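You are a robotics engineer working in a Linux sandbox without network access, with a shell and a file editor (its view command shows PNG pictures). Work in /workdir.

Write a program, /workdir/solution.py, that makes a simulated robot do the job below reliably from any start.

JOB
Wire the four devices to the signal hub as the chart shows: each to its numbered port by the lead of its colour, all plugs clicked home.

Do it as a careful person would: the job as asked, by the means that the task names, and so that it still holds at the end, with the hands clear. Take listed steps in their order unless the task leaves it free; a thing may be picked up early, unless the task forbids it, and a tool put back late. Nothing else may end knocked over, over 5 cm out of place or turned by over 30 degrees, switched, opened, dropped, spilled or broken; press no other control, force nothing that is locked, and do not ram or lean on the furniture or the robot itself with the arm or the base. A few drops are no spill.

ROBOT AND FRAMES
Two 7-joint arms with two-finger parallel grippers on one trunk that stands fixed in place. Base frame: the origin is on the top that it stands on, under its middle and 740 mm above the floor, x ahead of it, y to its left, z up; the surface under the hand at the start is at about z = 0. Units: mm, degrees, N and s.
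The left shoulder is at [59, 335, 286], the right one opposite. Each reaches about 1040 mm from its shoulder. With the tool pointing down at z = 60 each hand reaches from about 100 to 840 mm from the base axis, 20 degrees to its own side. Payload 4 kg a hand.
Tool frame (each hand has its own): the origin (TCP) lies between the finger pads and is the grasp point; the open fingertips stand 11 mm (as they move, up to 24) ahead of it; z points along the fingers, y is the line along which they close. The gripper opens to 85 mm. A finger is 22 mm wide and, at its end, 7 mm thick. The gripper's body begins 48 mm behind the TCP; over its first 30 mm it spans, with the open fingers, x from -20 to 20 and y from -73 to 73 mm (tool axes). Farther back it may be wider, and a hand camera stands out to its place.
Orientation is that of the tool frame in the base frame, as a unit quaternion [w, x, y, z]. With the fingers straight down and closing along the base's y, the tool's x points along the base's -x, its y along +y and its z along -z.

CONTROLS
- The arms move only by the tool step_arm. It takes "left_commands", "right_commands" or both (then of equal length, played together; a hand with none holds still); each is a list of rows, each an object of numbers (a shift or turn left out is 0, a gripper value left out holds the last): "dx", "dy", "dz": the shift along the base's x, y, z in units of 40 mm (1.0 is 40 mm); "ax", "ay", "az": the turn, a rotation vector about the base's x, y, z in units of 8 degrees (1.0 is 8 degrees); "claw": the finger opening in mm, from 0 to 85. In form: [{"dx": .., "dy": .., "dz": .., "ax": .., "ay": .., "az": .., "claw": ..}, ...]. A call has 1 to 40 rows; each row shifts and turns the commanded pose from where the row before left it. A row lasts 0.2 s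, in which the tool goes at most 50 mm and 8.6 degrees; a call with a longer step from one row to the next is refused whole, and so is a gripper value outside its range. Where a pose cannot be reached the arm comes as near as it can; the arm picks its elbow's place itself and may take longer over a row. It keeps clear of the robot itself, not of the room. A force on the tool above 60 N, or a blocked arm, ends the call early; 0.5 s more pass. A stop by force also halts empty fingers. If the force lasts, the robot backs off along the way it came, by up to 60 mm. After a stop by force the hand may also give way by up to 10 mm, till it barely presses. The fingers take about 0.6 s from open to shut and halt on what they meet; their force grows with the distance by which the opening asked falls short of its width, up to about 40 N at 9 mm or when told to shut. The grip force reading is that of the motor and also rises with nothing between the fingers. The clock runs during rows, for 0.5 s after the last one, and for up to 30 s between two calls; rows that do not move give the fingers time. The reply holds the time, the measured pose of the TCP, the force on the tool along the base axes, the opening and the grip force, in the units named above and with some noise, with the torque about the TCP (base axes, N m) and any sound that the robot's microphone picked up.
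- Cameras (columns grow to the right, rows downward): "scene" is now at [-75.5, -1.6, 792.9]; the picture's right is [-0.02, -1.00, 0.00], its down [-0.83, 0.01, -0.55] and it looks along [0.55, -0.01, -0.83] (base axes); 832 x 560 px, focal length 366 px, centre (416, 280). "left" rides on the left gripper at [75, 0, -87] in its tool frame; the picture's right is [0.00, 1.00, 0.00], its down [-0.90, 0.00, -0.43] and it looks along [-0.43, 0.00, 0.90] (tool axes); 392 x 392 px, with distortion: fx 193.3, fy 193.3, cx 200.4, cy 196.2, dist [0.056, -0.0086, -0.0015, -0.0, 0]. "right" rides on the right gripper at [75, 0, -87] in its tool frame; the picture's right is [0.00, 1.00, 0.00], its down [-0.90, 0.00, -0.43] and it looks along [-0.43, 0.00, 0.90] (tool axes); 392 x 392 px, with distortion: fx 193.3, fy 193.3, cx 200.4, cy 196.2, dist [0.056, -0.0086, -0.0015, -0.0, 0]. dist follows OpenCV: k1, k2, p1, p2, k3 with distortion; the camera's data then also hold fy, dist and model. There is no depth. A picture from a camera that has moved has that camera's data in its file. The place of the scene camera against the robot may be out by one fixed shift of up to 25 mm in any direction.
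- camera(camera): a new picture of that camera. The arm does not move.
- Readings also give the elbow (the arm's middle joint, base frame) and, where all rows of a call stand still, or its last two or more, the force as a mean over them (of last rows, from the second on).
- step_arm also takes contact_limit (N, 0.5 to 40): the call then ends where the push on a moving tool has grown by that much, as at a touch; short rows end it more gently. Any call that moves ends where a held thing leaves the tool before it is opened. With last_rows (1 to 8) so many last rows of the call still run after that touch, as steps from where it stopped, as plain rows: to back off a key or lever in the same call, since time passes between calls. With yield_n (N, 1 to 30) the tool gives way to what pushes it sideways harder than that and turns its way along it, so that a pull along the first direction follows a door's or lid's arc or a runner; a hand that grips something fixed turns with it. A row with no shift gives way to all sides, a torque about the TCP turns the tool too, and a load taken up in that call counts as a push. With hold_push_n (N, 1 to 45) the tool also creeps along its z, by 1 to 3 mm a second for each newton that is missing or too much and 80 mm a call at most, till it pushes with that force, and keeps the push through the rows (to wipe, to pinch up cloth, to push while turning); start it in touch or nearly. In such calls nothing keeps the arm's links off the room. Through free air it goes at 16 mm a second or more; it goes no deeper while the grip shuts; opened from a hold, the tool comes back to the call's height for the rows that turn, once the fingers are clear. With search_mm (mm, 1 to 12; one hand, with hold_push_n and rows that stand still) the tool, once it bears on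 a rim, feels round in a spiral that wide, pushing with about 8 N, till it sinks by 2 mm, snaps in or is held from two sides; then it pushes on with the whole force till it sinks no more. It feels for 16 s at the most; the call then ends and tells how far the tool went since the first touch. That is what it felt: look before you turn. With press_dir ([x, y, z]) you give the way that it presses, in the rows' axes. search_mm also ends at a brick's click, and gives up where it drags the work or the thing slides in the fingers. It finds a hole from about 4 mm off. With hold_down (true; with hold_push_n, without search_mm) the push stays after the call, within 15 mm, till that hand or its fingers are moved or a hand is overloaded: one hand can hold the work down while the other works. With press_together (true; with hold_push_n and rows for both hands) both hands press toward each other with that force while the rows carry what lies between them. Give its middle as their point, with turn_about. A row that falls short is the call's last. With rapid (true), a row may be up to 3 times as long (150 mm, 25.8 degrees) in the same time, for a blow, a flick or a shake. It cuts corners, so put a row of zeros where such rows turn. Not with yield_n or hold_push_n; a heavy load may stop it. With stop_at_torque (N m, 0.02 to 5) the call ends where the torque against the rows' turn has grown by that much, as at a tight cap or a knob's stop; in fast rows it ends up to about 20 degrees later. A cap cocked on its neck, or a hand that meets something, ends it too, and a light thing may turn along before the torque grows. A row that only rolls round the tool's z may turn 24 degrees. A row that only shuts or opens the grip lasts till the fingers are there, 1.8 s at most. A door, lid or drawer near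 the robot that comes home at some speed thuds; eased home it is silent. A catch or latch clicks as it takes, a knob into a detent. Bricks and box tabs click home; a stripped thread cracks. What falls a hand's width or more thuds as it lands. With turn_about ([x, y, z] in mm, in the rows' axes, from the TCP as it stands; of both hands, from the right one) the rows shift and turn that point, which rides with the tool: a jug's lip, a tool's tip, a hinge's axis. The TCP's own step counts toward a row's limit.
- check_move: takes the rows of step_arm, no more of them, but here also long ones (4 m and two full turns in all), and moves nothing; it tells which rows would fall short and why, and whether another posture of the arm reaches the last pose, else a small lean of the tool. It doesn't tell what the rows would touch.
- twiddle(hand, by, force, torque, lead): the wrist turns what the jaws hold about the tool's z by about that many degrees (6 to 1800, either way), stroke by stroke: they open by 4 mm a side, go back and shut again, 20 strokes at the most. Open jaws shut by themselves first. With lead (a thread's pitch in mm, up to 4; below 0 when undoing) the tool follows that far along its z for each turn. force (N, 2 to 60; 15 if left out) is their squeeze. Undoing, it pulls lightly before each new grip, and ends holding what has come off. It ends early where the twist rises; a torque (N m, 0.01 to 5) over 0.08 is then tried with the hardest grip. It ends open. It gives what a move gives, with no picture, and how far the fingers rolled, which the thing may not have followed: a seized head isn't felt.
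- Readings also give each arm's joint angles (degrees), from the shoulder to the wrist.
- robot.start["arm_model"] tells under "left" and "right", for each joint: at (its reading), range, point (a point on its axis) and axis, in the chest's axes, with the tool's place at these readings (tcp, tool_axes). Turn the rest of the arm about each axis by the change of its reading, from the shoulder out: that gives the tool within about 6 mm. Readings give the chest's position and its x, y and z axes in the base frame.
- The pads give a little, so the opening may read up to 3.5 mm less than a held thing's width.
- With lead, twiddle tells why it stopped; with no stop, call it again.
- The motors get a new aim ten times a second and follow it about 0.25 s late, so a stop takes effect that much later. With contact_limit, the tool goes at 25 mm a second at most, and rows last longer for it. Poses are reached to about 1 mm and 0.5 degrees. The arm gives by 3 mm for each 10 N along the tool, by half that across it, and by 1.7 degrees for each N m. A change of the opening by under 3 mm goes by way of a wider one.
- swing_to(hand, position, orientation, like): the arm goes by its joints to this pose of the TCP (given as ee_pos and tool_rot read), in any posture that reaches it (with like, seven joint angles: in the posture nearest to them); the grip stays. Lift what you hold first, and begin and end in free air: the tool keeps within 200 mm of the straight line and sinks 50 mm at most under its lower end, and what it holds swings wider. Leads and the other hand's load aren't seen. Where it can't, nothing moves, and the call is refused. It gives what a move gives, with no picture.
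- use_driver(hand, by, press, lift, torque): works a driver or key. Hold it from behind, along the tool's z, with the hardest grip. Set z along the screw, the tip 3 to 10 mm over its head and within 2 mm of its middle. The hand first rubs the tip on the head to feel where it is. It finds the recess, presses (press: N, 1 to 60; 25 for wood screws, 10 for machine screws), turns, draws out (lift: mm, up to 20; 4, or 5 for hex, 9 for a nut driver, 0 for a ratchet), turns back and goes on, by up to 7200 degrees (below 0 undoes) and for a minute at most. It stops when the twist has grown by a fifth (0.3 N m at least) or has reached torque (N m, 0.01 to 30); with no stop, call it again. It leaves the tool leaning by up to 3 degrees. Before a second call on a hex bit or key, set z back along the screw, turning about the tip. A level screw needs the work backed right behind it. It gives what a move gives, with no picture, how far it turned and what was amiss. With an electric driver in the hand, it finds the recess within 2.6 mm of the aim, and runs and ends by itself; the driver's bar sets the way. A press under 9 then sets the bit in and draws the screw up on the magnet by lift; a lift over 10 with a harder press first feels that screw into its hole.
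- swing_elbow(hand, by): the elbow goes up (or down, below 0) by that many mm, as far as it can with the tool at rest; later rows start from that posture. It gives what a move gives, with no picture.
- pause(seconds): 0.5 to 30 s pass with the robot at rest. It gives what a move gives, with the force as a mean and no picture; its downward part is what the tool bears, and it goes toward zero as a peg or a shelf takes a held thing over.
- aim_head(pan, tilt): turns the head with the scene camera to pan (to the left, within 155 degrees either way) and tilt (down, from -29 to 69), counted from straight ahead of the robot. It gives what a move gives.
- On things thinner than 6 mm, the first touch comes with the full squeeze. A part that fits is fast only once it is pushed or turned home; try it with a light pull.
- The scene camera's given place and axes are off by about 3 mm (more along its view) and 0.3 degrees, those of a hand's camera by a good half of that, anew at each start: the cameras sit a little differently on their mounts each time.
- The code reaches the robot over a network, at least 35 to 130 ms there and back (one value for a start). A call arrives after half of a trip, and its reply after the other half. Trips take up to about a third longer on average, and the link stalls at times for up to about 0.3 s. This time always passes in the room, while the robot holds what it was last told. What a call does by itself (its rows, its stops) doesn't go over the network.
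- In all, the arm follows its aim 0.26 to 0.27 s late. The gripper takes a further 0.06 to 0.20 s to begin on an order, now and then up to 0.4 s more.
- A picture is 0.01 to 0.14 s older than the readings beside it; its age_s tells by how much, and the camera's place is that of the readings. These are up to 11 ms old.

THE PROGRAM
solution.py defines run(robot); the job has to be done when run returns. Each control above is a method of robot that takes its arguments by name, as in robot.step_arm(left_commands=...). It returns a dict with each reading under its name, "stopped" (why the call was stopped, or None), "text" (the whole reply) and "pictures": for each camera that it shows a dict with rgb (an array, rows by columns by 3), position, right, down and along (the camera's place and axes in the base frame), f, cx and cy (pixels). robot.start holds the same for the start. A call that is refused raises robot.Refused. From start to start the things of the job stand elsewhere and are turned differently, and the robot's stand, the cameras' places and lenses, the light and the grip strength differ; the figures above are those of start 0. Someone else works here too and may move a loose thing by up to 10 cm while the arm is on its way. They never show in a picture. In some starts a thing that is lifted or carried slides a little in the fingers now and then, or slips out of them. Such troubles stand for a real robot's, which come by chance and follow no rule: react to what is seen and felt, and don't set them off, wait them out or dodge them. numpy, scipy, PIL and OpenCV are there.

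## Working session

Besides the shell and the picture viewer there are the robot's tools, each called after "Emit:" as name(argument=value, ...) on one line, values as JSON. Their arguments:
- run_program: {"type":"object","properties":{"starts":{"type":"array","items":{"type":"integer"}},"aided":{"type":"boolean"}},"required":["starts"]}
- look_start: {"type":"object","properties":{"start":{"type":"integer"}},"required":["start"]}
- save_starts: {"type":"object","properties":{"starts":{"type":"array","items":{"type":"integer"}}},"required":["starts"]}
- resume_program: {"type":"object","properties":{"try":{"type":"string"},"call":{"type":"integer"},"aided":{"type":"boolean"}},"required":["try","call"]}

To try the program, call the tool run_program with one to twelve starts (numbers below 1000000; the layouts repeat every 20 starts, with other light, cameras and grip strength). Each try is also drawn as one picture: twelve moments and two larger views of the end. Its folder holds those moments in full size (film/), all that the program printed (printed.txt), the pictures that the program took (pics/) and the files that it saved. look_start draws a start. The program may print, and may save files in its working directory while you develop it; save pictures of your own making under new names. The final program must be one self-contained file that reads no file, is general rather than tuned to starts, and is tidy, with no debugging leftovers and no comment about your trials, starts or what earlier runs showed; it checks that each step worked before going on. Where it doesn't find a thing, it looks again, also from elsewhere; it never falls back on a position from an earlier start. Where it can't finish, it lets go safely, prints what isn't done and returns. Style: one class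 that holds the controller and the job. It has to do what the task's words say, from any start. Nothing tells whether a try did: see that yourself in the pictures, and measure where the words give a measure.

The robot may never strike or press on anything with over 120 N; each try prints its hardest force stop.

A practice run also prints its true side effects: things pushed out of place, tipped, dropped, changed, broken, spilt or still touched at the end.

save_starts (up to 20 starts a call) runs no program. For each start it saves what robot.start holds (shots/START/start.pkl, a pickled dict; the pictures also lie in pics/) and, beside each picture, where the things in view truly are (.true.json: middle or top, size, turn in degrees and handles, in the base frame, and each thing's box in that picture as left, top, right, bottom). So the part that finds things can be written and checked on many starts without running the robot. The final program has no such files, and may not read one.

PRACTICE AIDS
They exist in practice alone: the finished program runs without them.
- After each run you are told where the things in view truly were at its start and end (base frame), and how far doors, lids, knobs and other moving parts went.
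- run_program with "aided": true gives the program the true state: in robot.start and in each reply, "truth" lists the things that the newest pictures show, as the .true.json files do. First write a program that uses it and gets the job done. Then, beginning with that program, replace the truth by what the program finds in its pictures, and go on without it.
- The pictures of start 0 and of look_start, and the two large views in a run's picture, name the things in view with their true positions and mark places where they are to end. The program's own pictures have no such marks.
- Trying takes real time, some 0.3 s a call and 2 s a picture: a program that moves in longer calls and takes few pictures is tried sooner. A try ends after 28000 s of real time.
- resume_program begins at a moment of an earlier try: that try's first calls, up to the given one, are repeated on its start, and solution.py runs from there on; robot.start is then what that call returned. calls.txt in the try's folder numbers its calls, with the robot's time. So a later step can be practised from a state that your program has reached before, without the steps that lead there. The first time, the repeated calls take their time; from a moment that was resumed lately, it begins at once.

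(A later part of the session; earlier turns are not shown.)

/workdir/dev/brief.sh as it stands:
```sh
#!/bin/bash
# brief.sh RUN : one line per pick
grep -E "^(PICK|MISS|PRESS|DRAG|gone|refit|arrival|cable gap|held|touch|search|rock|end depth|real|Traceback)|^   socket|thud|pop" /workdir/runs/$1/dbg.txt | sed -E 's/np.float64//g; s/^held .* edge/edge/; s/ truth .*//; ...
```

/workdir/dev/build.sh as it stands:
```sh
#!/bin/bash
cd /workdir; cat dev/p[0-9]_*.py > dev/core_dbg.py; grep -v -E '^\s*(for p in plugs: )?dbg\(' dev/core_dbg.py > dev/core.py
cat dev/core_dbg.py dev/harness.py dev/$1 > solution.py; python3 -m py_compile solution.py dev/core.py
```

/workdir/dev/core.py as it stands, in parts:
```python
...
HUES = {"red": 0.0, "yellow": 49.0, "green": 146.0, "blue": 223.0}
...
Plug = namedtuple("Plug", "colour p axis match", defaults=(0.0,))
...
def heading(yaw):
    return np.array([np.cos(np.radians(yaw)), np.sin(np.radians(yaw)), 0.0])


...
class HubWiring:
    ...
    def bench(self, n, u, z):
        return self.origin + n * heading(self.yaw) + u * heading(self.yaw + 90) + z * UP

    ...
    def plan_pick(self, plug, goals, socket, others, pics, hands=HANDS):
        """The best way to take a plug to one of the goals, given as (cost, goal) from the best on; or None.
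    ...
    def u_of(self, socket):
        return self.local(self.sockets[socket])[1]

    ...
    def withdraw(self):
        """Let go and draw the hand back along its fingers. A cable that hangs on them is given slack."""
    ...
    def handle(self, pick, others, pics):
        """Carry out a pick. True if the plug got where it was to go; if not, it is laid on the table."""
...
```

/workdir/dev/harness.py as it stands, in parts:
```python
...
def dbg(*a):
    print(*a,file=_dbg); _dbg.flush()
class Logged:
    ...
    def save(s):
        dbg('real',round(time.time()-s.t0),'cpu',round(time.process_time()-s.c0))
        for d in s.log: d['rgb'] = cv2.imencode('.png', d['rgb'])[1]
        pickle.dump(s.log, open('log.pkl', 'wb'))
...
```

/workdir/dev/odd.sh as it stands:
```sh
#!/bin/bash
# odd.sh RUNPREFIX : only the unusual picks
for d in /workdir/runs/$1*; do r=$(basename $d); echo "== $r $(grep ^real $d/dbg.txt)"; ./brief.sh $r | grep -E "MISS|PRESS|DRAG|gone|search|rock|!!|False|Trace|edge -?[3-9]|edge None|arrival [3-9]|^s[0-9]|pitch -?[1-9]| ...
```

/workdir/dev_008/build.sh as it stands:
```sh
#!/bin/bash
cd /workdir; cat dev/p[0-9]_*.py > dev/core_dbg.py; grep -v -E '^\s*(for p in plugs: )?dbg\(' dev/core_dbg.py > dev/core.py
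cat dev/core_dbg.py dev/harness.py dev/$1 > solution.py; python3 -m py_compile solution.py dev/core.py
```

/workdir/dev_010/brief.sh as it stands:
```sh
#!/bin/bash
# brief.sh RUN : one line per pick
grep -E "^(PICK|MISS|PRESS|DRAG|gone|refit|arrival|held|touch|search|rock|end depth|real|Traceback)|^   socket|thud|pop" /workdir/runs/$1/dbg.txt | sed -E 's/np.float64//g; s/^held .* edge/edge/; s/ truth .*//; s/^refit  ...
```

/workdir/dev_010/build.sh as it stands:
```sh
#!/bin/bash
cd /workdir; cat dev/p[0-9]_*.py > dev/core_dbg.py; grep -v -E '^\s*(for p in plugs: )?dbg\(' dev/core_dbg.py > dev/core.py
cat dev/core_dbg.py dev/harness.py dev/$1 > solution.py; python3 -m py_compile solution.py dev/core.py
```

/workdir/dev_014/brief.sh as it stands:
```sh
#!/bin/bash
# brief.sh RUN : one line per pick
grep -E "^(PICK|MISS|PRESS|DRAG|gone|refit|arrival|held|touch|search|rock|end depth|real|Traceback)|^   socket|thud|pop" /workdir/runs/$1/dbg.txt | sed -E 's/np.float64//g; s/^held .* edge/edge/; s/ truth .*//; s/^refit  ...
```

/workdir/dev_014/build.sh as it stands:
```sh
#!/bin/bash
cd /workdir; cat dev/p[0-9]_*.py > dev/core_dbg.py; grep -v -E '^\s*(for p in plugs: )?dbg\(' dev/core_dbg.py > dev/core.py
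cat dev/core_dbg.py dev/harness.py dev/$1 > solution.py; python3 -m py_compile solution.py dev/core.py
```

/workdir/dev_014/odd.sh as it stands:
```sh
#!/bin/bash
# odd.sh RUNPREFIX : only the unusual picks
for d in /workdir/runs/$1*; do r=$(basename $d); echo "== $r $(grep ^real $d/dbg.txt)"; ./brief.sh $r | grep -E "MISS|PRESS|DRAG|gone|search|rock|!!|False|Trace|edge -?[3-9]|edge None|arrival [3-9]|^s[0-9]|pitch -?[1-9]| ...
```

Emit:
run_program(starts=[30005,30107,30208,30309,30414,30516,30617,30718,30806,30912,31013,31111])

```text
start 30005: the program ran to its end; ended at 434 s after 209 calls; force stops 0; side effects: none; picture: runs/020_start30005/film.png
truly, at the start (base frame, mm): yellow lead middle [614.0, -66.0, 3.0]; yellow plug middle [547.0, 44.0, 8.0], turned -154.0 degrees; yellow plug middle [585.0, 60.0, 8.0], turned -158.0 degrees; green lead middle [571.0, 23.0, 8.0]; green plug middle [458.0, 83.0, 8.0], turned 57.0 degrees; green plug middle [481.0, 119.0, 8.0], turned 57.0 degrees; blue lead middle [351.0, 283.0, 3.0]; blue plug middle [422.0, 175.0, 8.0], turned 43.0 degrees; blue plug middle [453.0, 203.0, 8.0], turned 42.0 degrees; red lead middle [209.0, 228.0, 3.0]; red plug middle [297.0, 134.0, 8.0], turned -127.0 degrees; red plug middle [323.0, 167.0, 8.0], turned 52.0 degrees; wiring chart middle [280.0, -213.0, 133.0], turned 139.0 degrees
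truly, at the end (base frame, mm): yellow lead middle [542.0, 7.0, 23.0]; yellow plug middle [491.0, -117.0, 45.0], turned -52.0 degrees; yellow plug middle [412.0, -38.0, 45.0], turned 148.0 degrees; green lead middle [526.0, -25.0, 31.0]; green plug middle [576.0, -202.0, 45.0], turned 135.0 degrees; green plug middle [348.0, 26.0, 45.0], turned 137.0 degrees; blue lead middle [389.0, 149.0, 26.0]; blue plug middle [237.0, 138.0, 46.0], turned 105.0 degrees; blue plug middle [380.0, -5.0, 46.0], turned 128.0 degrees; red lead middle [311.0, 219.0, 24.0]; red plug middle [156.0, 219.0, 45.0], turned -42.0 degrees; red plug middle [316.0, 58.0, 45.0], turned -49.0 degrees
All four devices are wired as the chart shows.
8 seated 0 misses {} {} {5: 1}

start 30107: the program ran to its end; ended at 595 s after 258 calls; force stops 0; side effects: none; picture: runs/020_start30107/film.png
truly, at the start (base frame, mm): yellow lead middle [533.0, -156.0, 3.0]; yellow plug middle [534.0, -27.0, 8.0], turned 170.0 degrees; yellow plug middle [576.0, -34.0, 8.0], turned 170.0 degrees; green lead middle [439.0, -260.0, 3.0]; green plug middle [430.0, -130.0, 8.0], turned -9.0 degrees; green plug middle [471.0, -137.0, 8.0], turned -9.0 degrees; blue lead middle [524.0, 175.0, 3.0]; blue plug middle [568.0, 53.0, 8.0], turned 29.0 degrees; blue plug middle [605.0, 74.0, 8.0], turned 29.0 degrees; red lead middle [440.0, 107.0, 3.0]; red plug middle [448.0, -23.0, 8.0], turned -164.0 degrees; red plug middle [488.0, -12.0, 8.0], turned 15.0 degrees; wiring chart middle [170.0, 49.0, 133.0], turned 93.0 degrees
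truly, at the end (base frame, mm): yellow lead middle [538.0, -124.0, 22.0]; yellow plug middle [415.0, -180.0, 45.0], turned 81.0 degrees; yellow plug middle [415.0, -67.0, 45.0], turned -124.0 degrees; green lead middle [508.0, -138.0, 32.0]; green plug middle [415.0, -300.0, 45.0], turned -102.0 degrees; green plug middle [415.0, 22.0, 45.0], turned 78.0 degrees; blue lead middle [530.0, 80.0, 22.0]; blue plug middle [415.0, 180.0, 45.0], turned -94.0 degrees; blue plug middle [415.0, -22.0, 45.0], turned 92.0 degrees; red lead middle [525.0, 185.0, 24.0]; red plug middle [415.0, 295.0, 45.0], turned 84.0 degrees; red plug middle [415.0, 68.0, 45.0], turned 85.0 degrees
All four devices are wired as the chart shows.
8 seated 1 misses {'red': 2, 'green': 1} {'green': 1} {}

start 30208: the program ran to its end; ended at 528 s after 255 calls; force stops 0; side effects: none; picture: runs/020_start30208/film.png
truly, at the start (base frame, mm): yellow lead middle [548.0, -118.0, 3.0]; yellow plug middle [549.0, 13.0, 8.0], turned 166.0 degrees; yellow plug middle [590.0, 2.0, 8.0], turned 166.0 degrees; green lead middle [448.0, -276.0, 3.0]; green plug middle [468.0, -148.0, 8.0], turned -20.0 degrees; green plug middle [508.0, -161.0, 8.0], turned -19.0 degrees; blue lead middle [587.0, 276.0, 3.0]; blue plug middle [573.0, 148.0, 8.0], turned 3.0 degrees; blue plug middle [615.0, 150.0, 8.0], turned 2.0 degrees; red lead middle [486.0, 268.0, 3.0]; red plug middle [434.0, 150.0, 8.0], turned 166.0 degrees; red plug middle [474.0, 140.0, 8.0], turned -15.0 degrees; wiring chart middle [168.0, -17.0, 133.0], turned 89.0 degrees
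truly, at the end (base frame, mm): yellow lead middle [536.0, -121.0, 21.0]; yellow plug middle [415.0, -180.0, 46.0], turned -106.0 degrees; yellow plug middle [415.0, -68.0, 45.0], turned 94.0 degrees; green lead middle [498.0, -137.0, 28.0]; green plug middle [415.0, -300.0, 46.0], turned -97.0 degrees; green plug middle [415.0, 22.0, 45.0], turned 86.0 degrees; blue lead middle [530.0, 82.0, 26.0]; blue plug middle [415.0, 180.0, 45.0], turned 90.0 degrees; blue plug middle [415.0, -22.0, 46.0], turned 87.0 degrees; red lead middle [526.0, 183.0, 24.0]; red plug middle [415.0, 295.0, 45.0], turned 83.0 degrees; red plug middle [415.0, 68.0, 45.0], turned 86.0 degrees
All four devices are wired as the chart shows.
8 seated 1 misses {'green': 1, 'blue': 1} {'red': 1} {}

start 30309: the program ran to its end; ended at 562 s after 248 calls; force stops 0; side effects: none; picture: runs/020_start30309/film.png
truly, at the start (base frame, mm): yellow lead middle [485.0, -197.0, 3.0]; yellow plug middle [465.0, -69.0, 8.0], turned -180.0 degrees; yellow plug middle [507.0, -69.0, 8.0], turned 180.0 degrees; green lead middle [448.0, -304.0, 4.0]; green plug middle [446.0, -172.0, 8.0], turned -9.0 degrees; green plug middle [496.0, -184.0, 8.0], turned -15.0 degrees; blue lead middle [645.0, 118.0, 0.0]; blue plug middle [568.0, 14.0, 8.0], turned 152.0 degrees; blue plug middle [605.0, -5.0, 8.0], turned 152.0 degrees; red lead middle [533.0, 26.0, 3.0]; red plug middle [548.0, -79.0, 8.0], turned 165.0 degrees; red plug middle [588.0, -90.0, 8.0], turned -15.0 degrees; wiring chart middle [168.0, -20.0, 133.0], turned 89.0 degrees
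truly, at the end (base frame, mm): yellow lead middle [533.0, -229.0, 25.0]; yellow plug middle [415.0, -280.0, 46.0], turned -103.0 degrees; yellow plug middle [415.0, -168.0, 45.0], turned 103.0 degrees; green lead middle [505.0, -239.0, 31.0]; green plug middle [415.0, -400.0, 45.0], turned -97.0 degrees; green plug middle [415.0, -78.0, 46.0], turned 101.0 degrees; blue lead middle [530.0, -18.0, 26.0]; blue plug middle [415.0, 80.0, 46.0], turned 84.0 degrees; blue plug middle [415.0, -122.0, 46.0], turned 83.0 degrees; red lead middle [456.0, 111.0, 32.0]; red plug middle [415.0, 195.0, 46.0], turned 65.0 degrees; red plug middle [415.0, -33.0, 46.0], turned 72.0 degrees
All four devices are wired as the chart shows.
8 seated 0 misses {'red': 1, 'yellow': 1} {} {6: 1}

start 30414: the program ran to its end; ended at 600 s after 269 calls; force stops 0; side effects: none; picture: runs/020_start30414/film.png
truly, at the start (base frame, mm): yellow lead middle [360.0, -279.0, 3.0]; yellow plug middle [413.0, -160.0, 8.0], turned 147.0 degrees; yellow plug middle [448.0, -184.0, 8.0], turned 147.0 degrees; green lead middle [399.0, -83.0, 3.0]; green plug middle [498.0, 0.0, 8.0], turned -60.0 degrees; green plug middle [519.0, -36.0, 8.0], turned -60.0 degrees; blue lead middle [732.0, 186.0, 5.0]; blue plug middle [657.0, 81.0, 8.0], turned 138.0 degrees; blue plug middle [694.0, 63.0, 8.0], turned 152.0 degrees; red lead middle [666.0, 164.0, 3.0]; red plug middle [540.0, 138.0, 8.0], turned -69.0 degrees; red plug middle [555.0, 98.0, 8.0], turned -72.0 degrees; wiring chart middle [297.0, 274.0, 133.0], turned 53.0 degrees
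truly, at the end (base frame, mm): yellow lead middle [428.0, -111.0, 32.0]; yellow plug middle [307.0, -67.0, 46.0], turned 39.0 degrees; yellow plug middle [387.0, 13.0, 45.0], turned 42.0 degrees; green lead middle [398.0, -101.0, 24.0]; green plug middle [223.0, -152.0, 45.0], turned 53.0 degrees; green plug middle [450.0, 76.0, 45.0], turned 47.0 degrees; blue lead middle [573.0, 36.0, 23.0]; blue plug middle [562.0, 188.0, 45.0], turned -128.0 degrees; blue plug middle [419.0, 44.0, 45.0], turned 40.0 degrees; red lead middle [642.0, 109.0, 25.0]; red plug middle [643.0, 269.0, 45.0], turned 39.0 degrees; red plug middle [482.0, 108.0, 45.0], turned 44.0 degrees; wiring chart middle [297.0, 274.0, 133.0], turned 53.0 degrees
All four devices are wired as the chart shows.
8 seated 0 misses {'yellow': 1, 'blue': 2} {} {4: 1}

start 30516: the program ran to its end; ended at 559 s after 258 calls; force stops 0; side effects: none; picture: runs/020_start30516/film.png
truly, at the start (base frame, mm): yellow lead middle [571.0, -124.0, 3.0]; yellow plug middle [497.0, -17.0, 8.0], turned -154.0 degrees; yellow plug middle [535.0, 1.0, 8.0], turned -154.0 degrees; green lead middle [429.0, -280.0, 3.0]; green plug middle [448.0, -150.0, 8.0], turned -34.0 degrees; green plug middle [483.0, -173.0, 8.0], turned -34.0 degrees; blue lead middle [559.0, 205.0, 3.0]; blue plug middle [551.0, 76.0, 8.0], turned -2.0 degrees; blue plug middle [593.0, 82.0, 8.0], turned 8.0 degrees; red lead middle [494.0, 274.0, 3.0]; red plug middle [456.0, 150.0, 8.0], turned 171.0 degrees; red plug middle [496.0, 146.0, 8.0], turned -7.0 degrees; wiring chart middle [188.0, 18.0, 133.0], turned 95.0 degrees
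truly, at the end (base frame, mm): yellow lead middle [538.0, -130.0, 22.0]; yellow plug middle [415.0, -180.0, 45.0], turned -74.0 degrees; yellow plug middle [415.0, -68.0, 46.0], turned 98.0 degrees; green lead middle [501.0, -135.0, 30.0]; green plug middle [415.0, -300.0, 45.0], turned -96.0 degrees; green plug middle [415.0, 22.0, 45.0], turned -86.0 degrees; blue lead middle [530.0, 81.0, 24.0]; blue plug middle [414.0, 180.0, 45.0], turned -88.0 degrees; blue plug middle [415.0, -22.0, 45.0], turned 95.0 degrees; red lead middle [526.0, 183.0, 24.0]; red plug middle [415.0, 295.0, 45.0], turned -84.0 degrees; red plug middle [415.0, 68.0, 45.0], turned 98.0 degrees
All four devices are wired as the chart shows.
8 seated 0 misses {'green': 2, 'yellow': 1} {} {}

start 30617: the program ran to its end; ended at 507 s after 228 calls; force stops 0; side effects: none; picture: runs/020_start30617/film.png
truly, at the start (base frame, mm): yellow lead middle [552.0, -178.0, 4.0]; yellow plug middle [572.0, -51.0, 8.0], turned -15.0 degrees; yellow plug middle [613.0, -64.0, 8.0], turned -16.0 degrees; green lead middle [529.0, -192.0, 6.0]; green plug middle [471.0, -65.0, 8.0], turned 18.0 degrees; green plug middle [522.0, -73.0, 8.0], turned 43.0 degrees; blue lead middle [523.0, 145.0, 3.0]; blue plug middle [514.0, 15.0, 8.0], turned 29.0 degrees; blue plug middle [551.0, 36.0, 8.0], turned 29.0 degrees; red lead middle [490.0, 333.0, 3.0]; red plug middle [464.0, 206.0, 8.0], turned 178.0 degrees; red plug middle [506.0, 205.0, 8.0], turned -2.0 degrees; wiring chart middle [193.0, -14.0, 133.0], turned 81.0 degrees
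truly, at the end (base frame, mm): yellow lead middle [510.0, -127.0, 32.0]; yellow plug middle [415.0, -130.0, 45.0], turned 89.0 degrees; yellow plug middle [415.0, -18.0, 45.0], turned 91.0 degrees; green lead middle [491.0, -96.0, 32.0]; green plug middle [415.0, -250.0, 45.0], turned 93.0 degrees; green plug middle [415.0, 72.0, 45.0], turned 89.0 degrees; blue lead middle [527.0, 116.0, 23.0]; blue plug middle [415.0, 230.0, 46.0], turned 78.0 degrees; blue plug middle [415.0, 28.0, 45.0], turned 94.0 degrees; red lead middle [524.0, 229.0, 24.0]; red plug middle [415.0, 345.0, 45.0], turned -90.0 degrees; red plug middle [415.0, 118.0, 45.0], turned 96.0 degrees
All four devices are wired as the chart shows.
8 seated 1 misses {'blue': 1} {'yellow': 1} {}

start 30718: the program ran to its end; ended at 660 s after 303 calls; force stops 0; side effects: none; picture: runs/020_start30718/film.png
truly, at the start (base frame, mm): yellow lead middle [605.0, -48.0, 3.0]; yellow plug middle [487.0, 6.0, 8.0], turned -124.0 degrees; yellow plug middle [511.0, 40.0, 8.0], turned -124.0 degrees; green lead middle [638.0, -180.0, 3.0]; green plug middle [542.0, -93.0, 8.0], turned 39.0 degrees; green plug middle [574.0, -68.0, 8.0], turned 40.0 degrees; blue lead middle [432.0, 231.0, 3.0]; blue plug middle [471.0, 108.0, 8.0], turned 27.0 degrees; blue plug middle [508.0, 127.0, 8.0], turned -153.0 degrees; red lead middle [229.0, 159.0, 3.0]; red plug middle [334.0, 80.0, 8.0], turned -104.0 degrees; red plug middle [344.0, 120.0, 8.0], turned 76.0 degrees; wiring chart middle [228.0, -185.0, 133.0], turned 129.0 degrees
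truly, at the end (base frame, mm): yellow lead middle [611.0, -61.0, 27.0]; yellow plug middle [562.0, -188.0, 45.0], turned -58.0 degrees; yellow plug middle [482.0, -108.0, 45.0], turned 134.0 degrees; green lead middle [591.0, -102.0, 31.0]; green plug middle [647.0, -272.0, 46.0], turned -67.0 degrees; green plug middle [419.0, -44.0, 45.0], turned 150.0 degrees; blue lead middle [460.0, 76.0, 23.0]; blue plug middle [307.0, 67.0, 45.0], turned -48.0 degrees; blue plug middle [450.0, -76.0, 45.0], turned -42.0 degrees; red lead middle [391.0, 139.0, 25.0]; red plug middle [226.0, 148.0, 45.0], turned -42.0 degrees; red plug middle [387.0, -13.0, 45.0], turned -37.0 degrees
All four devices are wired as the chart shows.
8 seated 1 misses {'red': 4} {'red': 1} {5: 1}

start 30806: the program ran to its end; ended at 464 s after 213 calls; force stops 0; side effects: none; picture: runs/020_start30806/film.png
truly, at the start (base frame, mm): yellow lead middle [514.0, -138.0, 4.0]; yellow plug middle [460.0, -18.0, 8.0], turned -171.0 degrees; yellow plug middle [502.0, -14.0, 8.0], turned 6.0 degrees; green lead middle [548.0, -211.0, 3.0]; green plug middle [512.0, -87.0, 8.0], turned -173.0 degrees; green plug middle [553.0, -82.0, 8.0], turned 7.0 degrees; blue lead middle [647.0, 236.0, 0.0]; blue plug middle [571.0, 132.0, 8.0], turned 153.0 degrees; blue plug middle [608.0, 113.0, 8.0], turned 153.0 degrees; red lead middle [519.0, 202.0, 3.0]; red plug middle [481.0, 78.0, 8.0], turned 172.0 degrees; red plug middle [522.0, 72.0, 8.0], turned -8.0 degrees; wiring chart middle [174.0, 24.0, 133.0], turned 92.0 degrees
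truly, at the end (base frame, mm): yellow lead middle [537.0, -113.0, 23.0]; yellow plug middle [415.0, -180.0, 46.0], turned -96.0 degrees; yellow plug middle [415.0, -67.0, 45.0], turned -88.0 degrees; green lead middle [499.0, -140.0, 28.0]; green plug middle [415.0, -300.0, 45.0], turned 96.0 degrees; green plug middle [415.0, 22.0, 46.0], turned -104.0 degrees; blue lead middle [530.0, 81.0, 25.0]; blue plug middle [415.0, 180.0, 46.0], turned 88.0 degrees; blue plug middle [415.0, -22.0, 45.0], turned 90.0 degrees; red lead middle [526.0, 182.0, 24.0]; red plug middle [415.0, 295.0, 45.0], turned -77.0 degrees; red plug middle [414.0, 68.0, 45.0], turned 92.0 degrees
All four devices are wired as the chart shows.
8 seated 0 misses {'yellow': 1} {} {}

start 30912: the program ran to its end; ended at 562 s after 264 calls; force stops 0; side effects: none; picture: runs/020_start30912/film.png
truly, at the start (base frame, mm): yellow lead middle [635.0, -37.0, 3.0]; yellow plug middle [535.0, 46.0, 8.0], turned -139.0 degrees; yellow plug middle [567.0, 73.0, 8.0], turned -139.0 degrees; green lead middle [554.0, -88.0, 3.0]; green plug middle [441.0, -25.0, 8.0], turned 52.0 degrees; green plug middle [467.0, 8.0, 8.0], turned 52.0 degrees; blue lead middle [348.0, 305.0, 3.0]; blue plug middle [399.0, 185.0, 8.0], turned 36.0 degrees; blue plug middle [436.0, 212.0, 8.0], turned -145.0 degrees; red lead middle [373.0, 196.0, 4.0]; red plug middle [452.0, 83.0, 8.0], turned 42.0 degrees; red plug middle [479.0, 134.0, 8.0], turned 44.0 degrees; wiring chart middle [286.0, -237.0, 133.0], turned 140.0 degrees
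truly, at the end (base frame, mm): yellow lead middle [540.0, 9.0, 25.0]; yellow plug middle [491.0, -117.0, 46.0], turned -140.0 degrees; yellow plug middle [412.0, -37.0, 46.0], turned 139.0 degrees; green lead middle [524.0, -25.0, 24.0]; green plug middle [576.0, -201.0, 45.0], turned -49.0 degrees; green plug middle [348.0, 26.0, 45.0], turned 75.0 degrees; blue lead middle [379.0, 129.0, 27.0]; blue plug middle [380.0, -6.0, 45.0], turned -43.0 degrees; blue plug middle [237.0, 138.0, 45.0], turned -39.0 degrees; red lead middle [316.0, 217.0, 24.0]; red plug middle [156.0, 219.0, 45.0], turned -39.0 degrees; red plug middle [316.0, 58.0, 45.0], turned -40.0 degrees
All four devices are wired as the chart shows.
8 seated 0 misses {'red': 2, 'blue': 2} {} {5: 1}

start 31013: the program ran to its end; ended at 549 s after 235 calls; force stops 0; side effects: none; picture: runs/020_start31013/film.png
truly, at the start (base frame, mm): yellow lead middle [598.0, -9.0, 3.0]; yellow plug middle [497.0, 71.0, 8.0], turned -138.0 degrees; yellow plug middle [528.0, 99.0, 8.0], turned -138.0 degrees; green lead middle [465.0, -48.0, 3.0]; green plug middle [388.0, 58.0, 8.0], turned 23.0 degrees; green plug middle [427.0, 74.0, 8.0], turned 23.0 degrees; blue lead middle [258.0, 253.0, 5.0]; blue plug middle [379.0, 198.0, 8.0], turned 72.0 degrees; blue plug middle [382.0, 242.0, 8.0], turned 72.0 degrees; red lead middle [222.0, 234.0, 4.0]; red plug middle [300.0, 132.0, 8.0], turned 47.0 degrees; red plug middle [329.0, 159.0, 8.0], turned 54.0 degrees; wiring chart middle [254.0, -205.0, 133.0], turned 127.0 degrees
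truly, at the end (base frame, mm): yellow lead middle [540.0, 10.0, 25.0]; yellow plug middle [492.0, -116.0, 45.0], turned -71.0 degrees; yellow plug middle [412.0, -37.0, 46.0], turned 148.0 degrees; green lead middle [524.0, -26.0, 23.0]; green plug middle [576.0, -201.0, 46.0], turned -50.0 degrees; green plug middle [348.0, 26.0, 45.0], turned -49.0 degrees; blue lead middle [371.0, 132.0, 30.0]; blue plug middle [237.0, 138.0, 45.0], turned 134.0 degrees; blue plug middle [380.0, -5.0, 45.0], turned 134.0 degrees; red lead middle [298.0, 193.0, 32.0]; red plug middle [156.0, 219.0, 45.0], turned -43.0 degrees; red plug middle [316.0, 58.0, 45.0], turned -7.0 degrees
All four devices are wired as the chart shows.
8 seated 0 misses {'blue': 2} {} {}

start 31111: the program ran to its end; ended at 532 s after 245 calls; force stops 0; side effects: none; picture: runs/020_start31111/film.png
truly, at the start (base frame, mm): yellow lead middle [590.0, -298.0, 3.0]; yellow plug middle [540.0, -179.0, 8.0], turned -166.0 degrees; yellow plug middle [580.0, -169.0, 8.0], turned -166.0 degrees; green lead middle [431.0, -280.0, 3.0]; green plug middle [445.0, -149.0, 8.0], turned -27.0 degrees; green plug middle [482.0, -168.0, 8.0], turned -27.0 degrees; blue lead middle [549.0, 145.0, 3.0]; blue plug middle [543.0, 14.0, 8.0], turned 14.0 degrees; blue plug middle [584.0, 25.0, 8.0], turned 14.0 degrees; red lead middle [486.0, 260.0, 3.0]; red plug middle [476.0, 132.0, 8.0], turned -175.0 degrees; red plug middle [518.0, 135.0, 8.0], turned 5.0 degrees; wiring chart middle [169.0, -36.0, 133.0], turned 87.0 degrees
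truly, at the end (base frame, mm): yellow lead middle [538.0, -121.0, 23.0]; yellow plug middle [415.0, -180.0, 45.0], turned -102.0 degrees; yellow plug middle [415.0, -68.0, 45.0], turned 92.0 degrees; green lead middle [505.0, -138.0, 32.0]; green plug middle [415.0, -300.0, 46.0], turned -102.0 degrees; green plug middle [415.0, 22.0, 46.0], turned 102.0 degrees; blue lead middle [529.0, 76.0, 23.0]; blue plug middle [415.0, 180.0, 46.0], turned 76.0 degrees; blue plug middle [415.0, -22.0, 46.0], turned 80.0 degrees; red lead middle [526.0, 182.0, 23.0]; red plug middle [415.0, 295.0, 45.0], turned -89.0 degrees; red plug middle [415.0, 68.0, 45.0], turned 90.0 degrees
All four devices are wired as the chart shows.
8 seated 1 misses {'green': 1, 'yellow': 1} {'green': 1} {}
```

```bash
cd /workdir/dev; cp -r /workdir/dev /workdir/dev_020; ./odd.sh 020 | sed -E 's/refit ([0-9.]+) \[[^]]*\] (-?[0-9]+) None/m\1 p\2/' | grep -v -E "^s[0-9].*" | cut -c1-200
```

```text
== 020_start30005 real 825 cpu 32
PRESS blue 5|arrival 0.4|s4 1.25|s3 0.0|s6 1.5|s0 0.75|s7 0.25|s2 -0.25|s5 -0.5|s1 -0.25
== 020_start30107 real 1169 cpu 72
PICK green [ 31. -142. 8.] to 7 [ 23. -300. 45.] 6.8 right 34 0 40.0|m0.82 p0|arrival 0.9|edge 8.25|MISS
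== 020_start30208 real 974 cpu 33
PICK red [ 36. 158. 8.] to 4 [ 22. 295. 45.] 6.9 left 40 0 32.5|m0.89 p0|arrival 0.4|edge 6.5|MISS
== 020_start30309 real 1067 cpu 59
PICK blue [170. 120. 8.] to 4 [ 22. 180. 46.] 3.0 left 20 0 32|m0.92 p0|arrival 1.3|edge 3.0|touch 10.9|end 16.0 True
PICK green [ 44. -78. 8.] to 6 [ 22. -300. 45.] 7.5 right 20 -7 25|m0.86 p0|arrival 1.0|edge 3.0|touch 1.5|search 12.8|end 12.8 True
PRESS green 6|arrival 1.1|s5 0.25|s3 0.75|s7 1.25|s0 0.75|s6 -0.5|s2 0.25|s4 0.0|s1 -0.5
== 020_start30414 real 1128 cpu 66
PICK green [ 134. -166. 8.] to 2 [22. 23. 44.] 1.2 right 20 0 32|m0.91 p0|arrival 1.3|edge -1.5|touch 1.3|search 11.9|end 11.9 True
PICK yellow [ 136. -158. 8.] to 6 [ 21. -180. 44.] 5.9 right 14 0 25|m0.91 p0|arrival 2.8|edge 3.0|touch 1.8|search 13.7|end 13.7 True
PICK red [ 36. 136. 8.] to 4 [ 22. 295. 45.] 8.6 left 20 0 40.0|m0.91 p0|arrival 1.4|edge 5.0|touch 4.3|search 10.8|end 10.8 True
PRESS red 4|arrival 1.6|s4 0.5|s3 0.75|s6 0.75|s0 0.75|s7 1.0|s2 0.25|s5 -0.25|s1 0.0
  #102 t227 step_ r grasp/handle p[138, -159, 30] q[7, 39, -8, 119, -36, 25, -58] F[-0.7, -0.2, 1.5] g25.3  stopped in row 2 (right hand): CONTACT l
== 020_start30516 real 998 cpu 61
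PICK yellow [100. -24. 8.] to None [100. -84. 8.] 4.6 right 20 0 32|m0.83 p0|arrival 3.1
PICK green [ 156. -218. 8.] to 2 [22. 23. 45.] 2.8 right 20 0 32|m0.88 p0|arrival 0.6|edge 2.5|touch 4.5|search 16.4|end 16.4 True
PICK blue [179. 14. 8.] to 1 [ 22. -22. 45.] 0.7 left 20 0 32|m0.92 p0|arrival 1.2|edge -1.25|touch 2.7|search 13.1|end 13.1 True
== 020_start30617 real 969 cpu 38
PICK blue [ 68. -66. 8.] to 5 [ 22. 180. 46.] 3.0 left 20 0 32|m0.91 p0|arrival 0.5|edge 3.25|touch 12.0|end 17.8 True
PICK yellow [147. -94. 8.] to 6 [ 22. -180. 45.] 9.3 right 14 0 25|m0.84 p0|arrival 2.2|edge 8.5|MISS
== 020_start30718 real 1158 cpu 68
PICK red [ 35. 180. 8.] to 4 [ 22. 295. 45.] 9.4 right 14 0 32|m0.5 p0|arrival 1.2|MISS
PRESS blue 5|arrival 1.4|s4 0.5|s3 0.5|s6 1.0|s0 0.75|s7 -0.25|s2 0.25|s5 -1.0|s1 -0.25
  #255 t564 step_ r handle p[77, 179, 64] q[45, 55, -18, 70, 11, 70, -24] F[0.6, -0.3, -2.6] g15.6  stopped in row 3 (right hand): CONTACT l
== 020_start30806 real 872 cpu 39
PICK blue [178. 138. 8.] to 5 [ 22. 180. 44.] 3.2 left 20 0 32|m0.93 p0|arrival 0.6|edge 1.75|touch 2.4|search 13.3|end 13.3 True
PICK yellow [ 68. -78. 8.] to 6 [ 22. -180. 44.] 3.7 right 20 0 32|m0.92 p0|arrival 1.4|edge 0.0|touch 0.3|search 10.8|end 10.8 True
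== 020_start30912 real 1055 cpu 50
PICK red [129. -4. 8.] to 4 [ 23. 295. 45.] 1.7 right 14 0 32|m0.93 p0|arrival 0.4|edge 0.25|touch 2.6|search 11.8|end 11.8 True
DRAG red right [193. 159. 24.] 75 0 [136. 102. 49.] 12.0|arrival 1.0|cable gap 6.5
DRAG blue right [225. 133. 24.] 69 0 [144. 214. 49.] 12.1|arrival 1.1|cable gap 3.4
DRAG red right [170. 70. 24.] -93 0 [ 89. 151. 49.] 16.4|arrival 4.6|cable gap 3.5
PRESS blue 5|arrival 0.4|s4 0.25|s3 0.0|s6 1.5|s0 0.25|s7 -0.25|s2 -0.5|s5 -1.0|s1 -0.5
  #149 t327 step_ r drag_lead p[226, 134, 24] q[47, 74, -43, 41, 43, 75, 40] F[-0.6, 0.4, 0.3] g23.3  stopped in row 12 (right hand): CONTACT 
  #197 t432 step_ r drag_lead p[171, 70, 28] q[49, 59, -10, 65, 10, 58, -108] F[-0.7, 0.2, 2.2] g24.6  stopped in row 12 (right hand): CONTACT 
== 020_start31013 real 1153 cpu 41
PICK green [61. 9. 8.] to 7 [ 22. -300. 45.] 4.8 right 20 -7 32.5|m0.92 p0|arrival 2.5|edge 3.5|touch 1.0|search 12.8|end 12.8 True
PICK yellow [184. -21. 8.] to 0 [ 22. -67. 45.] 1.0 right 20 0 32|m0.69 p0|arrival 1.8|edge 3.0|touch 7.5|rock 4 False|rock 4 True|end 12.6 True
PICK red [102. 148. 8.] to 3 [22. 67. 45.] 5.6 right 20 0 25|m0.92 p0|arrival 2.8|edge 0.0|touch 7.9|rock 4 False|rock 4 True|end 13.7 True
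PICK blue [164. 51. 8.] to 5 [ 22. 180. 45.] 3.3 right 20 0 32|m0.93 p0|arrival 1.8|edge -1.5|touch 5.5|end 12.1 True
DRAG blue left [265. 194. -5.] 0 0.0 [160. 40. 50.] 0.7|arrival 2.3|cable gap 1.9
== 020_start31111 real 1024 cpu 44
PICK green [ 41. -154. 8.] to 7 [ 22. -300. 45.] 8.1 right 40 0 40.0|m0.85 p0|arrival 1.9|edge 8.75|MISS
```

```bash
cd /workdir/dev; for d in ../runs/020_*; do r=$(basename $d); echo "$r $(./brief.sh $r | grep -E '^s[0-9]' | tr '\n' ' ' | cut -c1-230)"; done
```

```text
020_start30005 s4 1.0|s3 0.25|s6 1.25|s0 0.75|s7 0.0|s2 -0.25|s5 -0.75|s1 -0.5 
020_start30107 s4 1.5|s3 1.5|s6 1.25|s0 1.25|s7 0.75|s2 0.5|s5 0.0|s1 0.25 
020_start30208 s4 1.75|s3 1.25|s6 1.25|s0 1.0|s7 0.0|s2 0.5|s5 0.0|s1 0.0 
020_start30309 s5 0.5|s3 1.0|s7 0.75|s0 0.75|s6 -0.75|s2 0.5|s4 0.0|s1 0.25 
020_start30414 s4 -0.75|s3 1.0|s6 1.0|s0 1.0|s7 0.75|s2 0.5|s5 0.25|s1 0.0 
020_start30516 s4 1.0|s3 0.75|s6 1.25|s0 0.75|s7 -0.5|s2 0.0|s5 0.5|s1 -0.25 
020_start30617 s4 0.5|s3 0.5|s6 1.0|s0 1.0|s7 -0.25|s2 -0.5|s5 0.0|s1 -0.5 
020_start30718 s4 0.5|s3 0.5|s6 1.5|s0 0.75|s7 0.0|s2 0.25|s5 -2.5|s1 -0.25 
020_start30806 s4 1.5|s3 0.75|s6 1.5|s0 0.5|s7 1.0|s2 0.25|s5 -0.5|s1 0.25 
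020_start30912 s4 0.25|s3 0.0|s6 1.5|s0 0.5|s7 -0.25|s2 -0.5|s5 -1.5|s1 -0.25 
020_start31013 s4 1.0|s3 1.0|s6 0.25|s0 1.25|s7 0.0|s2 0.5|s5 0.5|s1 0.5 
020_start31111 s5 0.5|s3 0.0|s6 0.75|s0 0.0|s7 -0.5|s2 -0.5|s4 -0.5|s1 -0.25 
```

```bash
cd /workdir; cat > dev/t5.py <<'E'
class Rough(HubWiring):
    spoiled=False
    def find_work(self):
        step,plugs,pics=super().find_work()
        colour=list(HUES)[int(abs(self.robot.start['left_ee_pos'][0]+self.robot.start['right_ee_pos'][1])*10)%4]
        ends=[e for e in self.wiring[colour] if e in self.seated]
        mate=[p for p in plugs if p.colour==colour]
        if not self.spoiled and len(ends)==1 and mate:
            p=mate[0]; u=self.u_of(ends[0]); others=[q for q in plugs if q is not p]
            goals=[(k*0.3+abs(t)/60,Plug(colour,self.bench(n,u+du,8),heading(self.yaw+t))) for k,(n,du) in enumerate(((360,0),(340,-60*np.sign(u)),(320,0),(320,-100*np.sign(u)))) for t in (0,45,-45,90,-90)]
            pick=self.plan_pick(p,sorted(goals,key=lambda g:g[0]),None,others,pics)
            if pick:
                self.spoiled=True; dbg('SPOIL',colour); print('spoiled',colour)
                self.handle(pick,others,pics); self.withdraw(); self.shifts[colour].clear()
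                return super().find_work()
        return step,plugs,pics
def run(robot):
    r=Logged(robot); j=Rough(r); r.job=j
    try: j.run(); print(len(j.seated),'seated',len(j.misses),'misses',{k:len(v) for k,v in j.shifts.items() if v},dict(j.setbacks),dict(j.presses))
    except Exception: dbg(traceback.format_exc()); print(traceback.format_exc()[-400:])
    finally: r.save()
E
dev/build.sh t5.py
```

```text
(no output)
```

Emit:
run_program(starts=[40000,40101,40202,40303,40404,40510,40615,40719])

```text
start 40000: the program ran to its end; ended at 807 s after 366 calls; force stops 0; side effects: none; picture: runs/021_start40000/film.png
truly, at the start (base frame, mm): yellow lead middle [624.0, -31.0, 3.0]; yellow plug middle [496.0, -15.0, 8.0], turned -107.0 degrees; yellow plug middle [508.0, 25.0, 8.0], turned -107.0 degrees; green lead middle [672.0, -103.0, 3.0]; green plug middle [543.0, -103.0, 8.0], turned 81.0 degrees; green plug middle [549.0, -62.0, 8.0], turned 81.0 degrees; blue lead middle [393.0, 236.0, 3.0]; blue plug middle [464.0, 128.0, 8.0], turned 43.0 degrees; blue plug middle [495.0, 157.0, 8.0], turned 42.0 degrees; red lead middle [334.0, 130.0, 3.0]; red plug middle [391.0, 14.0, 8.0], turned -144.0 degrees; red plug middle [425.0, 38.0, 8.0], turned 35.0 degrees; wiring chart middle [257.0, -221.0, 133.0], turned 128.0 degrees
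truly, at the end (base frame, mm): yellow lead middle [611.0, -61.0, 25.0]; yellow plug middle [562.0, -187.0, 46.0], turned 144.0 degrees; yellow plug middle [482.0, -108.0, 46.0], turned 146.0 degrees; green lead middle [595.0, -97.0, 22.0]; green plug middle [647.0, -272.0, 45.0], turned 141.0 degrees; green plug middle [419.0, -45.0, 44.0], turned 114.0 degrees; blue lead middle [443.0, 66.0, 53.0]; blue plug middle [307.0, 67.0, 45.0], turned 131.0 degrees; blue plug middle [451.0, -76.0, 45.0], turned 136.0 degrees; red lead middle [395.0, 80.0, 42.0]; red plug middle [227.0, 148.0, 45.0], turned -49.0 degrees; red plug middle [388.0, -12.0, 46.0], turned -37.0 degrees
spoiled blue
All four devices are wired as the chart shows.
8 seated 2 misses {'blue': 1} {'blue': 2} {7: 1, 3: 2, 2: 1, 4: 1, 5: 1, 1: 1}

start 40101: the program ran to its end; ended at 589 s after 266 calls; force stops 0; side effects: none; picture: runs/021_start40101/film.png
truly, at the start (base frame, mm): yellow lead middle [567.0, -317.0, 3.0]; yellow plug middle [545.0, -190.0, 8.0], turned -180.0 degrees; yellow plug middle [587.0, -189.0, 8.0], turned -179.0 degrees; green lead middle [495.0, -332.0, 3.0]; green plug middle [454.0, -209.0, 8.0], turned 9.0 degrees; green plug middle [496.0, -202.0, 8.0], turned 9.0 degrees; blue lead middle [525.0, 141.0, 6.0]; blue plug middle [537.0, 19.0, 9.0], turned 35.0 degrees; blue plug middle [574.0, 23.0, 8.0], turned -156.0 degrees; red lead middle [530.0, 114.0, 4.0]; red plug middle [456.0, 10.0, 8.0], turned 158.0 degrees; red plug middle [498.0, -14.0, 8.0], turned 155.0 degrees; wiring chart middle [159.0, -32.0, 133.0], turned 89.0 degrees
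truly, at the end (base frame, mm): yellow lead middle [539.0, -227.0, 25.0]; yellow plug middle [415.0, -280.0, 46.0], turned 95.0 degrees; yellow plug middle [415.0, -168.0, 46.0], turned 97.0 degrees; green lead middle [503.0, -239.0, 24.0]; green plug middle [415.0, -400.0, 45.0], turned -97.0 degrees; green plug middle [415.0, -78.0, 46.0], turned 105.0 degrees; blue lead middle [524.0, -10.0, 27.0]; blue plug middle [415.0, 80.0, 45.0], turned -88.0 degrees; blue plug middle [415.0, -122.0, 46.0], turned 64.0 degrees; red lead middle [518.0, 57.0, 29.0]; red plug middle [415.0, -32.0, 45.0], turned 78.0 degrees
spoiled blue
All four devices are wired as the chart shows.
8 seated 0 misses {'blue': 1, 'yellow': 1} {} {}

start 40202: the program ran to its end; ended at 1488 s after 887 calls; force stops 0; side effects: none; picture: runs/021_start40202/film.png
truly, at the start (base frame, mm): yellow lead middle [486.0, -191.0, 2.0]; yellow plug middle [515.0, -65.0, 8.0], turned -22.0 degrees; yellow plug middle [554.0, -81.0, 8.0], turned -21.0 degrees; green lead middle [283.0, -139.0, 3.0]; green plug middle [394.0, -69.0, 8.0], turned -73.0 degrees; green plug middle [406.0, -110.0, 8.0], turned -73.0 degrees; blue lead middle [688.0, 82.0, 5.0]; blue plug middle [597.0, -10.0, 8.0], turned 141.0 degrees; blue plug middle [635.0, -37.0, 8.0], turned 147.0 degrees; red lead middle [637.0, 64.0, 8.0]; red plug middle [507.0, 44.0, 8.0], turned 95.0 degrees; red plug middle [527.0, 21.0, 9.0], turned 108.0 degrees; wiring chart middle [249.0, 208.0, 133.0], turned 54.0 degrees
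truly, at the end (base frame, mm): yellow lead middle [403.0, -223.0, -25.0]; yellow plug middle [307.0, -67.0, 45.0], turned 43.0 degrees; yellow plug middle [436.0, -273.0, -204.0], turned 50.0 degrees; green lead middle [398.0, -101.0, 24.0]; green plug middle [223.0, -152.0, 45.0], turned -135.0 degrees; green plug middle [451.0, 75.0, 46.0], turned 50.0 degrees; blue lead middle [581.0, 52.0, 23.0]; blue plug middle [562.0, 188.0, 45.0], turned 45.0 degrees; blue plug middle [419.0, 44.0, 45.0], turned -136.0 degrees; red lead middle [617.0, 96.0, 26.0]; red plug middle [643.0, 269.0, 45.0], turned -131.0 degrees; red plug middle [482.0, 108.0, 45.0], turned -126.0 degrees
spoiled yellow
Not done: the plugs could not all be put in. Leads not yet wired: yellow.
7 seated 0 misses {'yellow': 19} {} {}

start 40303: the program ran to its end; ended at 798 s after 314 calls; force stops 0; side effects: none; picture: runs/021_start40303/film.png
truly, at the start (base frame, mm): yellow lead middle [379.0, -297.0, 3.0]; yellow plug middle [415.0, -173.0, 8.0], turned -25.0 degrees; yellow plug middle [453.0, -191.0, 8.0], turned -25.0 degrees; green lead middle [390.0, -49.0, 3.0]; green plug middle [508.0, 5.0, 8.0], turned -78.0 degrees; green plug middle [517.0, -36.0, 8.0], turned -78.0 degrees; blue lead middle [722.0, 58.0, 3.0]; blue plug middle [598.0, 22.0, 8.0], turned -65.0 degrees; blue plug middle [616.0, -16.0, 8.0], turned 116.0 degrees; red lead middle [703.0, 202.0, 3.0]; red plug middle [578.0, 170.0, 8.0], turned 114.0 degrees; red plug middle [595.0, 131.0, 8.0], turned -67.0 degrees; wiring chart middle [236.0, 170.0, 133.0], turned 36.0 degrees
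truly, at the end (base frame, mm): yellow lead middle [432.0, -109.0, 29.0]; yellow plug middle [308.0, -67.0, 45.0], turned 45.0 degrees; yellow plug middle [387.0, 13.0, 45.0], turned 44.0 degrees; green lead middle [399.0, -101.0, 24.0]; green plug middle [450.0, 76.0, 45.0], turned 53.0 degrees; blue lead middle [572.0, 35.0, 24.0]; blue plug middle [562.0, 188.0, 45.0], turned 46.0 degrees; blue plug middle [419.0, 44.0, 46.0], turned 26.0 degrees; red lead middle [643.0, 112.0, 24.0]; red plug middle [643.0, 269.0, 45.0], turned 33.0 degrees; red plug middle [483.0, 108.0, 45.0], turned 37.0 degrees
spoiled yellow
All four devices are wired as the chart shows.
8 seated 0 misses {'yellow': 6} {} {}

start 40404: the program ran to its end; ended at 539 s after 235 calls; force stops 0; side effects: none; picture: runs/021_start40404/film.png
truly, at the start (base frame, mm): yellow lead middle [484.0, -13.0, 7.0]; yellow plug middle [382.0, 66.0, 8.0], turned 40.0 degrees; yellow plug middle [414.0, 93.0, 8.0], turned -139.0 degrees; green lead middle [629.0, -20.0, 3.0]; green plug middle [502.0, 6.0, 8.0], turned 69.0 degrees; green plug middle [517.0, 45.0, 8.0], turned 69.0 degrees; blue lead middle [426.0, 247.0, 3.0]; blue plug middle [453.0, 121.0, 8.0], turned -159.0 degrees; blue plug middle [492.0, 136.0, 8.0], turned -159.0 degrees; red lead middle [342.0, 289.0, 3.0]; red plug middle [368.0, 163.0, 8.0], turned -159.0 degrees; red plug middle [407.0, 178.0, 8.0], turned 21.0 degrees; wiring chart middle [274.0, -233.0, 133.0], turned 124.0 degrees
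truly, at the end (base frame, mm): yellow lead middle [457.0, 14.0, 28.0]; yellow plug middle [491.0, -117.0, 45.0], turned -47.0 degrees; yellow plug middle [412.0, -37.0, 45.0], turned 133.0 degrees; green lead middle [509.0, -40.0, 33.0]; green plug middle [348.0, 26.0, 45.0], turned 52.0 degrees; green plug middle [576.0, -201.0, 45.0], turned 143.0 degrees; blue lead middle [390.0, 147.0, 22.0]; blue plug middle [237.0, 138.0, 45.0], turned -52.0 degrees; blue plug middle [380.0, -6.0, 45.0], turned -53.0 degrees; red lead middle [315.0, 217.0, 23.0]; red plug middle [156.0, 219.0, 45.0], turned -47.0 degrees; red plug middle [316.0, 58.0, 46.0], turned 126.0 degrees
spoiled yellow
All four devices are wired as the chart shows.
8 seated 0 misses {'yellow': 1} {} {}

start 40510: the program ran to its end; ended at 601 s after 264 calls; force stops 0; side effects: none; picture: runs/021_start40510/film.png
truly, at the start (base frame, mm): yellow lead middle [515.0, -137.0, 3.0]; yellow plug middle [474.0, -12.0, 8.0], turned 175.0 degrees; yellow plug middle [515.0, -16.0, 8.0], turned 175.0 degrees; green lead middle [502.0, -299.0, 3.0]; green plug middle [456.0, -179.0, 8.0], turned 12.0 degrees; green plug middle [497.0, -170.0, 8.0], turned -163.0 degrees; blue lead middle [624.0, 230.0, 3.0]; blue plug middle [570.0, 113.0, 8.0], turned 165.0 degrees; blue plug middle [610.0, 102.0, 8.0], turned 165.0 degrees; red lead middle [548.0, 222.0, 3.0]; red plug middle [463.0, 125.0, 8.0], turned 148.0 degrees; red plug middle [498.0, 103.0, 8.0], turned -32.0 degrees; wiring chart middle [202.0, 0.0, 133.0], turned 87.0 degrees
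truly, at the end (base frame, mm): yellow lead middle [534.0, -108.0, 30.0]; yellow plug middle [415.0, -180.0, 45.0], turned -91.0 degrees; yellow plug middle [415.0, -68.0, 46.0], turned 91.0 degrees; green lead middle [506.0, -137.0, 36.0]; green plug middle [415.0, -300.0, 45.0], turned -95.0 degrees; green plug middle [415.0, 22.0, 45.0], turned 93.0 degrees; blue lead middle [530.0, 80.0, 23.0]; blue plug middle [415.0, 180.0, 45.0], turned 90.0 degrees; blue plug middle [415.0, -22.0, 45.0], turned 90.0 degrees; red lead middle [526.0, 182.0, 24.0]; red plug middle [415.0, 295.0, 46.0], turned -72.0 degrees; red plug middle [415.0, 68.0, 45.0], turned 82.0 degrees
spoiled yellow
All four devices are wired as the chart shows.
8 seated 0 misses {'yellow': 1} {} {}

start 40615: the program ran to its end; ended at 578 s after 259 calls; force stops 0; side effects: none; picture: runs/021_start40615/film.png
truly, at the start (base frame, mm): yellow lead middle [638.0, -274.0, 1.0]; yellow plug middle [571.0, -164.0, 8.0], turned 23.0 degrees; yellow plug middle [609.0, -148.0, 8.0], turned 23.0 degrees; green lead middle [494.0, -247.0, 3.0]; green plug middle [467.0, -120.0, 8.0], turned 3.0 degrees; green plug middle [509.0, -118.0, 8.0], turned 3.0 degrees; blue lead middle [600.0, 169.0, 3.0]; blue plug middle [581.0, 42.0, 8.0], turned 1.0 degrees; blue plug middle [623.0, 43.0, 8.0], turned 0.0 degrees; red lead middle [529.0, 145.0, 3.0]; red plug middle [490.0, 22.0, 8.0], turned 172.0 degrees; red plug middle [531.0, 16.0, 8.0], turned -9.0 degrees; wiring chart middle [173.0, 39.0, 133.0], turned 85.0 degrees
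truly, at the end (base frame, mm): yellow lead middle [538.0, -225.0, 23.0]; yellow plug middle [415.0, -280.0, 45.0], turned 91.0 degrees; yellow plug middle [415.0, -168.0, 45.0], turned 95.0 degrees; green lead middle [502.0, -238.0, 41.0]; green plug middle [415.0, -400.0, 46.0], turned -98.0 degrees; green plug middle [415.0, -78.0, 45.0], turned 91.0 degrees; blue lead middle [530.0, -19.0, 24.0]; blue plug middle [415.0, 80.0, 45.0], turned 87.0 degrees; blue plug middle [415.0, -122.0, 45.0], turned 91.0 degrees; red lead middle [526.0, 81.0, 24.0]; red plug middle [415.0, -32.0, 45.0], turned 2.0 degrees
spoiled green
All four devices are wired as the chart shows.
8 seated 0 misses {'blue': 1, 'green': 1} {} {}

start 40719: the program ran to its end; ended at 579 s after 255 calls; force stops 0; side effects: none; picture: runs/021_start40719/film.png
truly, at the start (base frame, mm): yellow lead middle [559.0, -30.0, 3.0]; yellow plug middle [505.0, 87.0, 8.0], turned -166.0 degrees; yellow plug middle [546.0, 98.0, 8.0], turned -166.0 degrees; green lead middle [548.0, -154.0, 3.0]; green plug middle [478.0, -46.0, 8.0], turned 25.0 degrees; green plug middle [515.0, -29.0, 8.0], turned 18.0 degrees; blue lead middle [639.0, 296.0, 1.0]; blue plug middle [559.0, 195.0, 8.0], turned 151.0 degrees; blue plug middle [596.0, 174.0, 8.0], turned 151.0 degrees; red lead middle [502.0, 337.0, 3.0]; red plug middle [449.0, 220.0, 8.0], turned 165.0 degrees; red plug middle [489.0, 209.0, 8.0], turned -15.0 degrees; wiring chart middle [163.0, -19.0, 133.0], turned 91.0 degrees
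truly, at the end (base frame, mm): yellow lead middle [539.0, -26.0, 25.0]; yellow plug middle [415.0, -80.0, 46.0], turned 101.0 degrees; yellow plug middle [415.0, 32.0, 46.0], turned 100.0 degrees; green lead middle [503.0, -40.0, 25.0]; green plug middle [415.0, -200.0, 46.0], turned 105.0 degrees; green plug middle [415.0, 122.0, 46.0], turned 101.0 degrees; blue lead middle [529.0, 179.0, 23.0]; blue plug middle [415.0, 78.0, 46.0], turned 85.0 degrees; red lead middle [524.0, 281.0, 37.0]; red plug middle [415.0, 396.0, 45.0], turned -86.0 degrees; red plug middle [415.0, 168.0, 46.0], turned 84.0 degrees
spoiled red
All four devices are wired as the chart shows.
8 seated 0 misses {'yellow': 1, 'red': 1} {} {}
```

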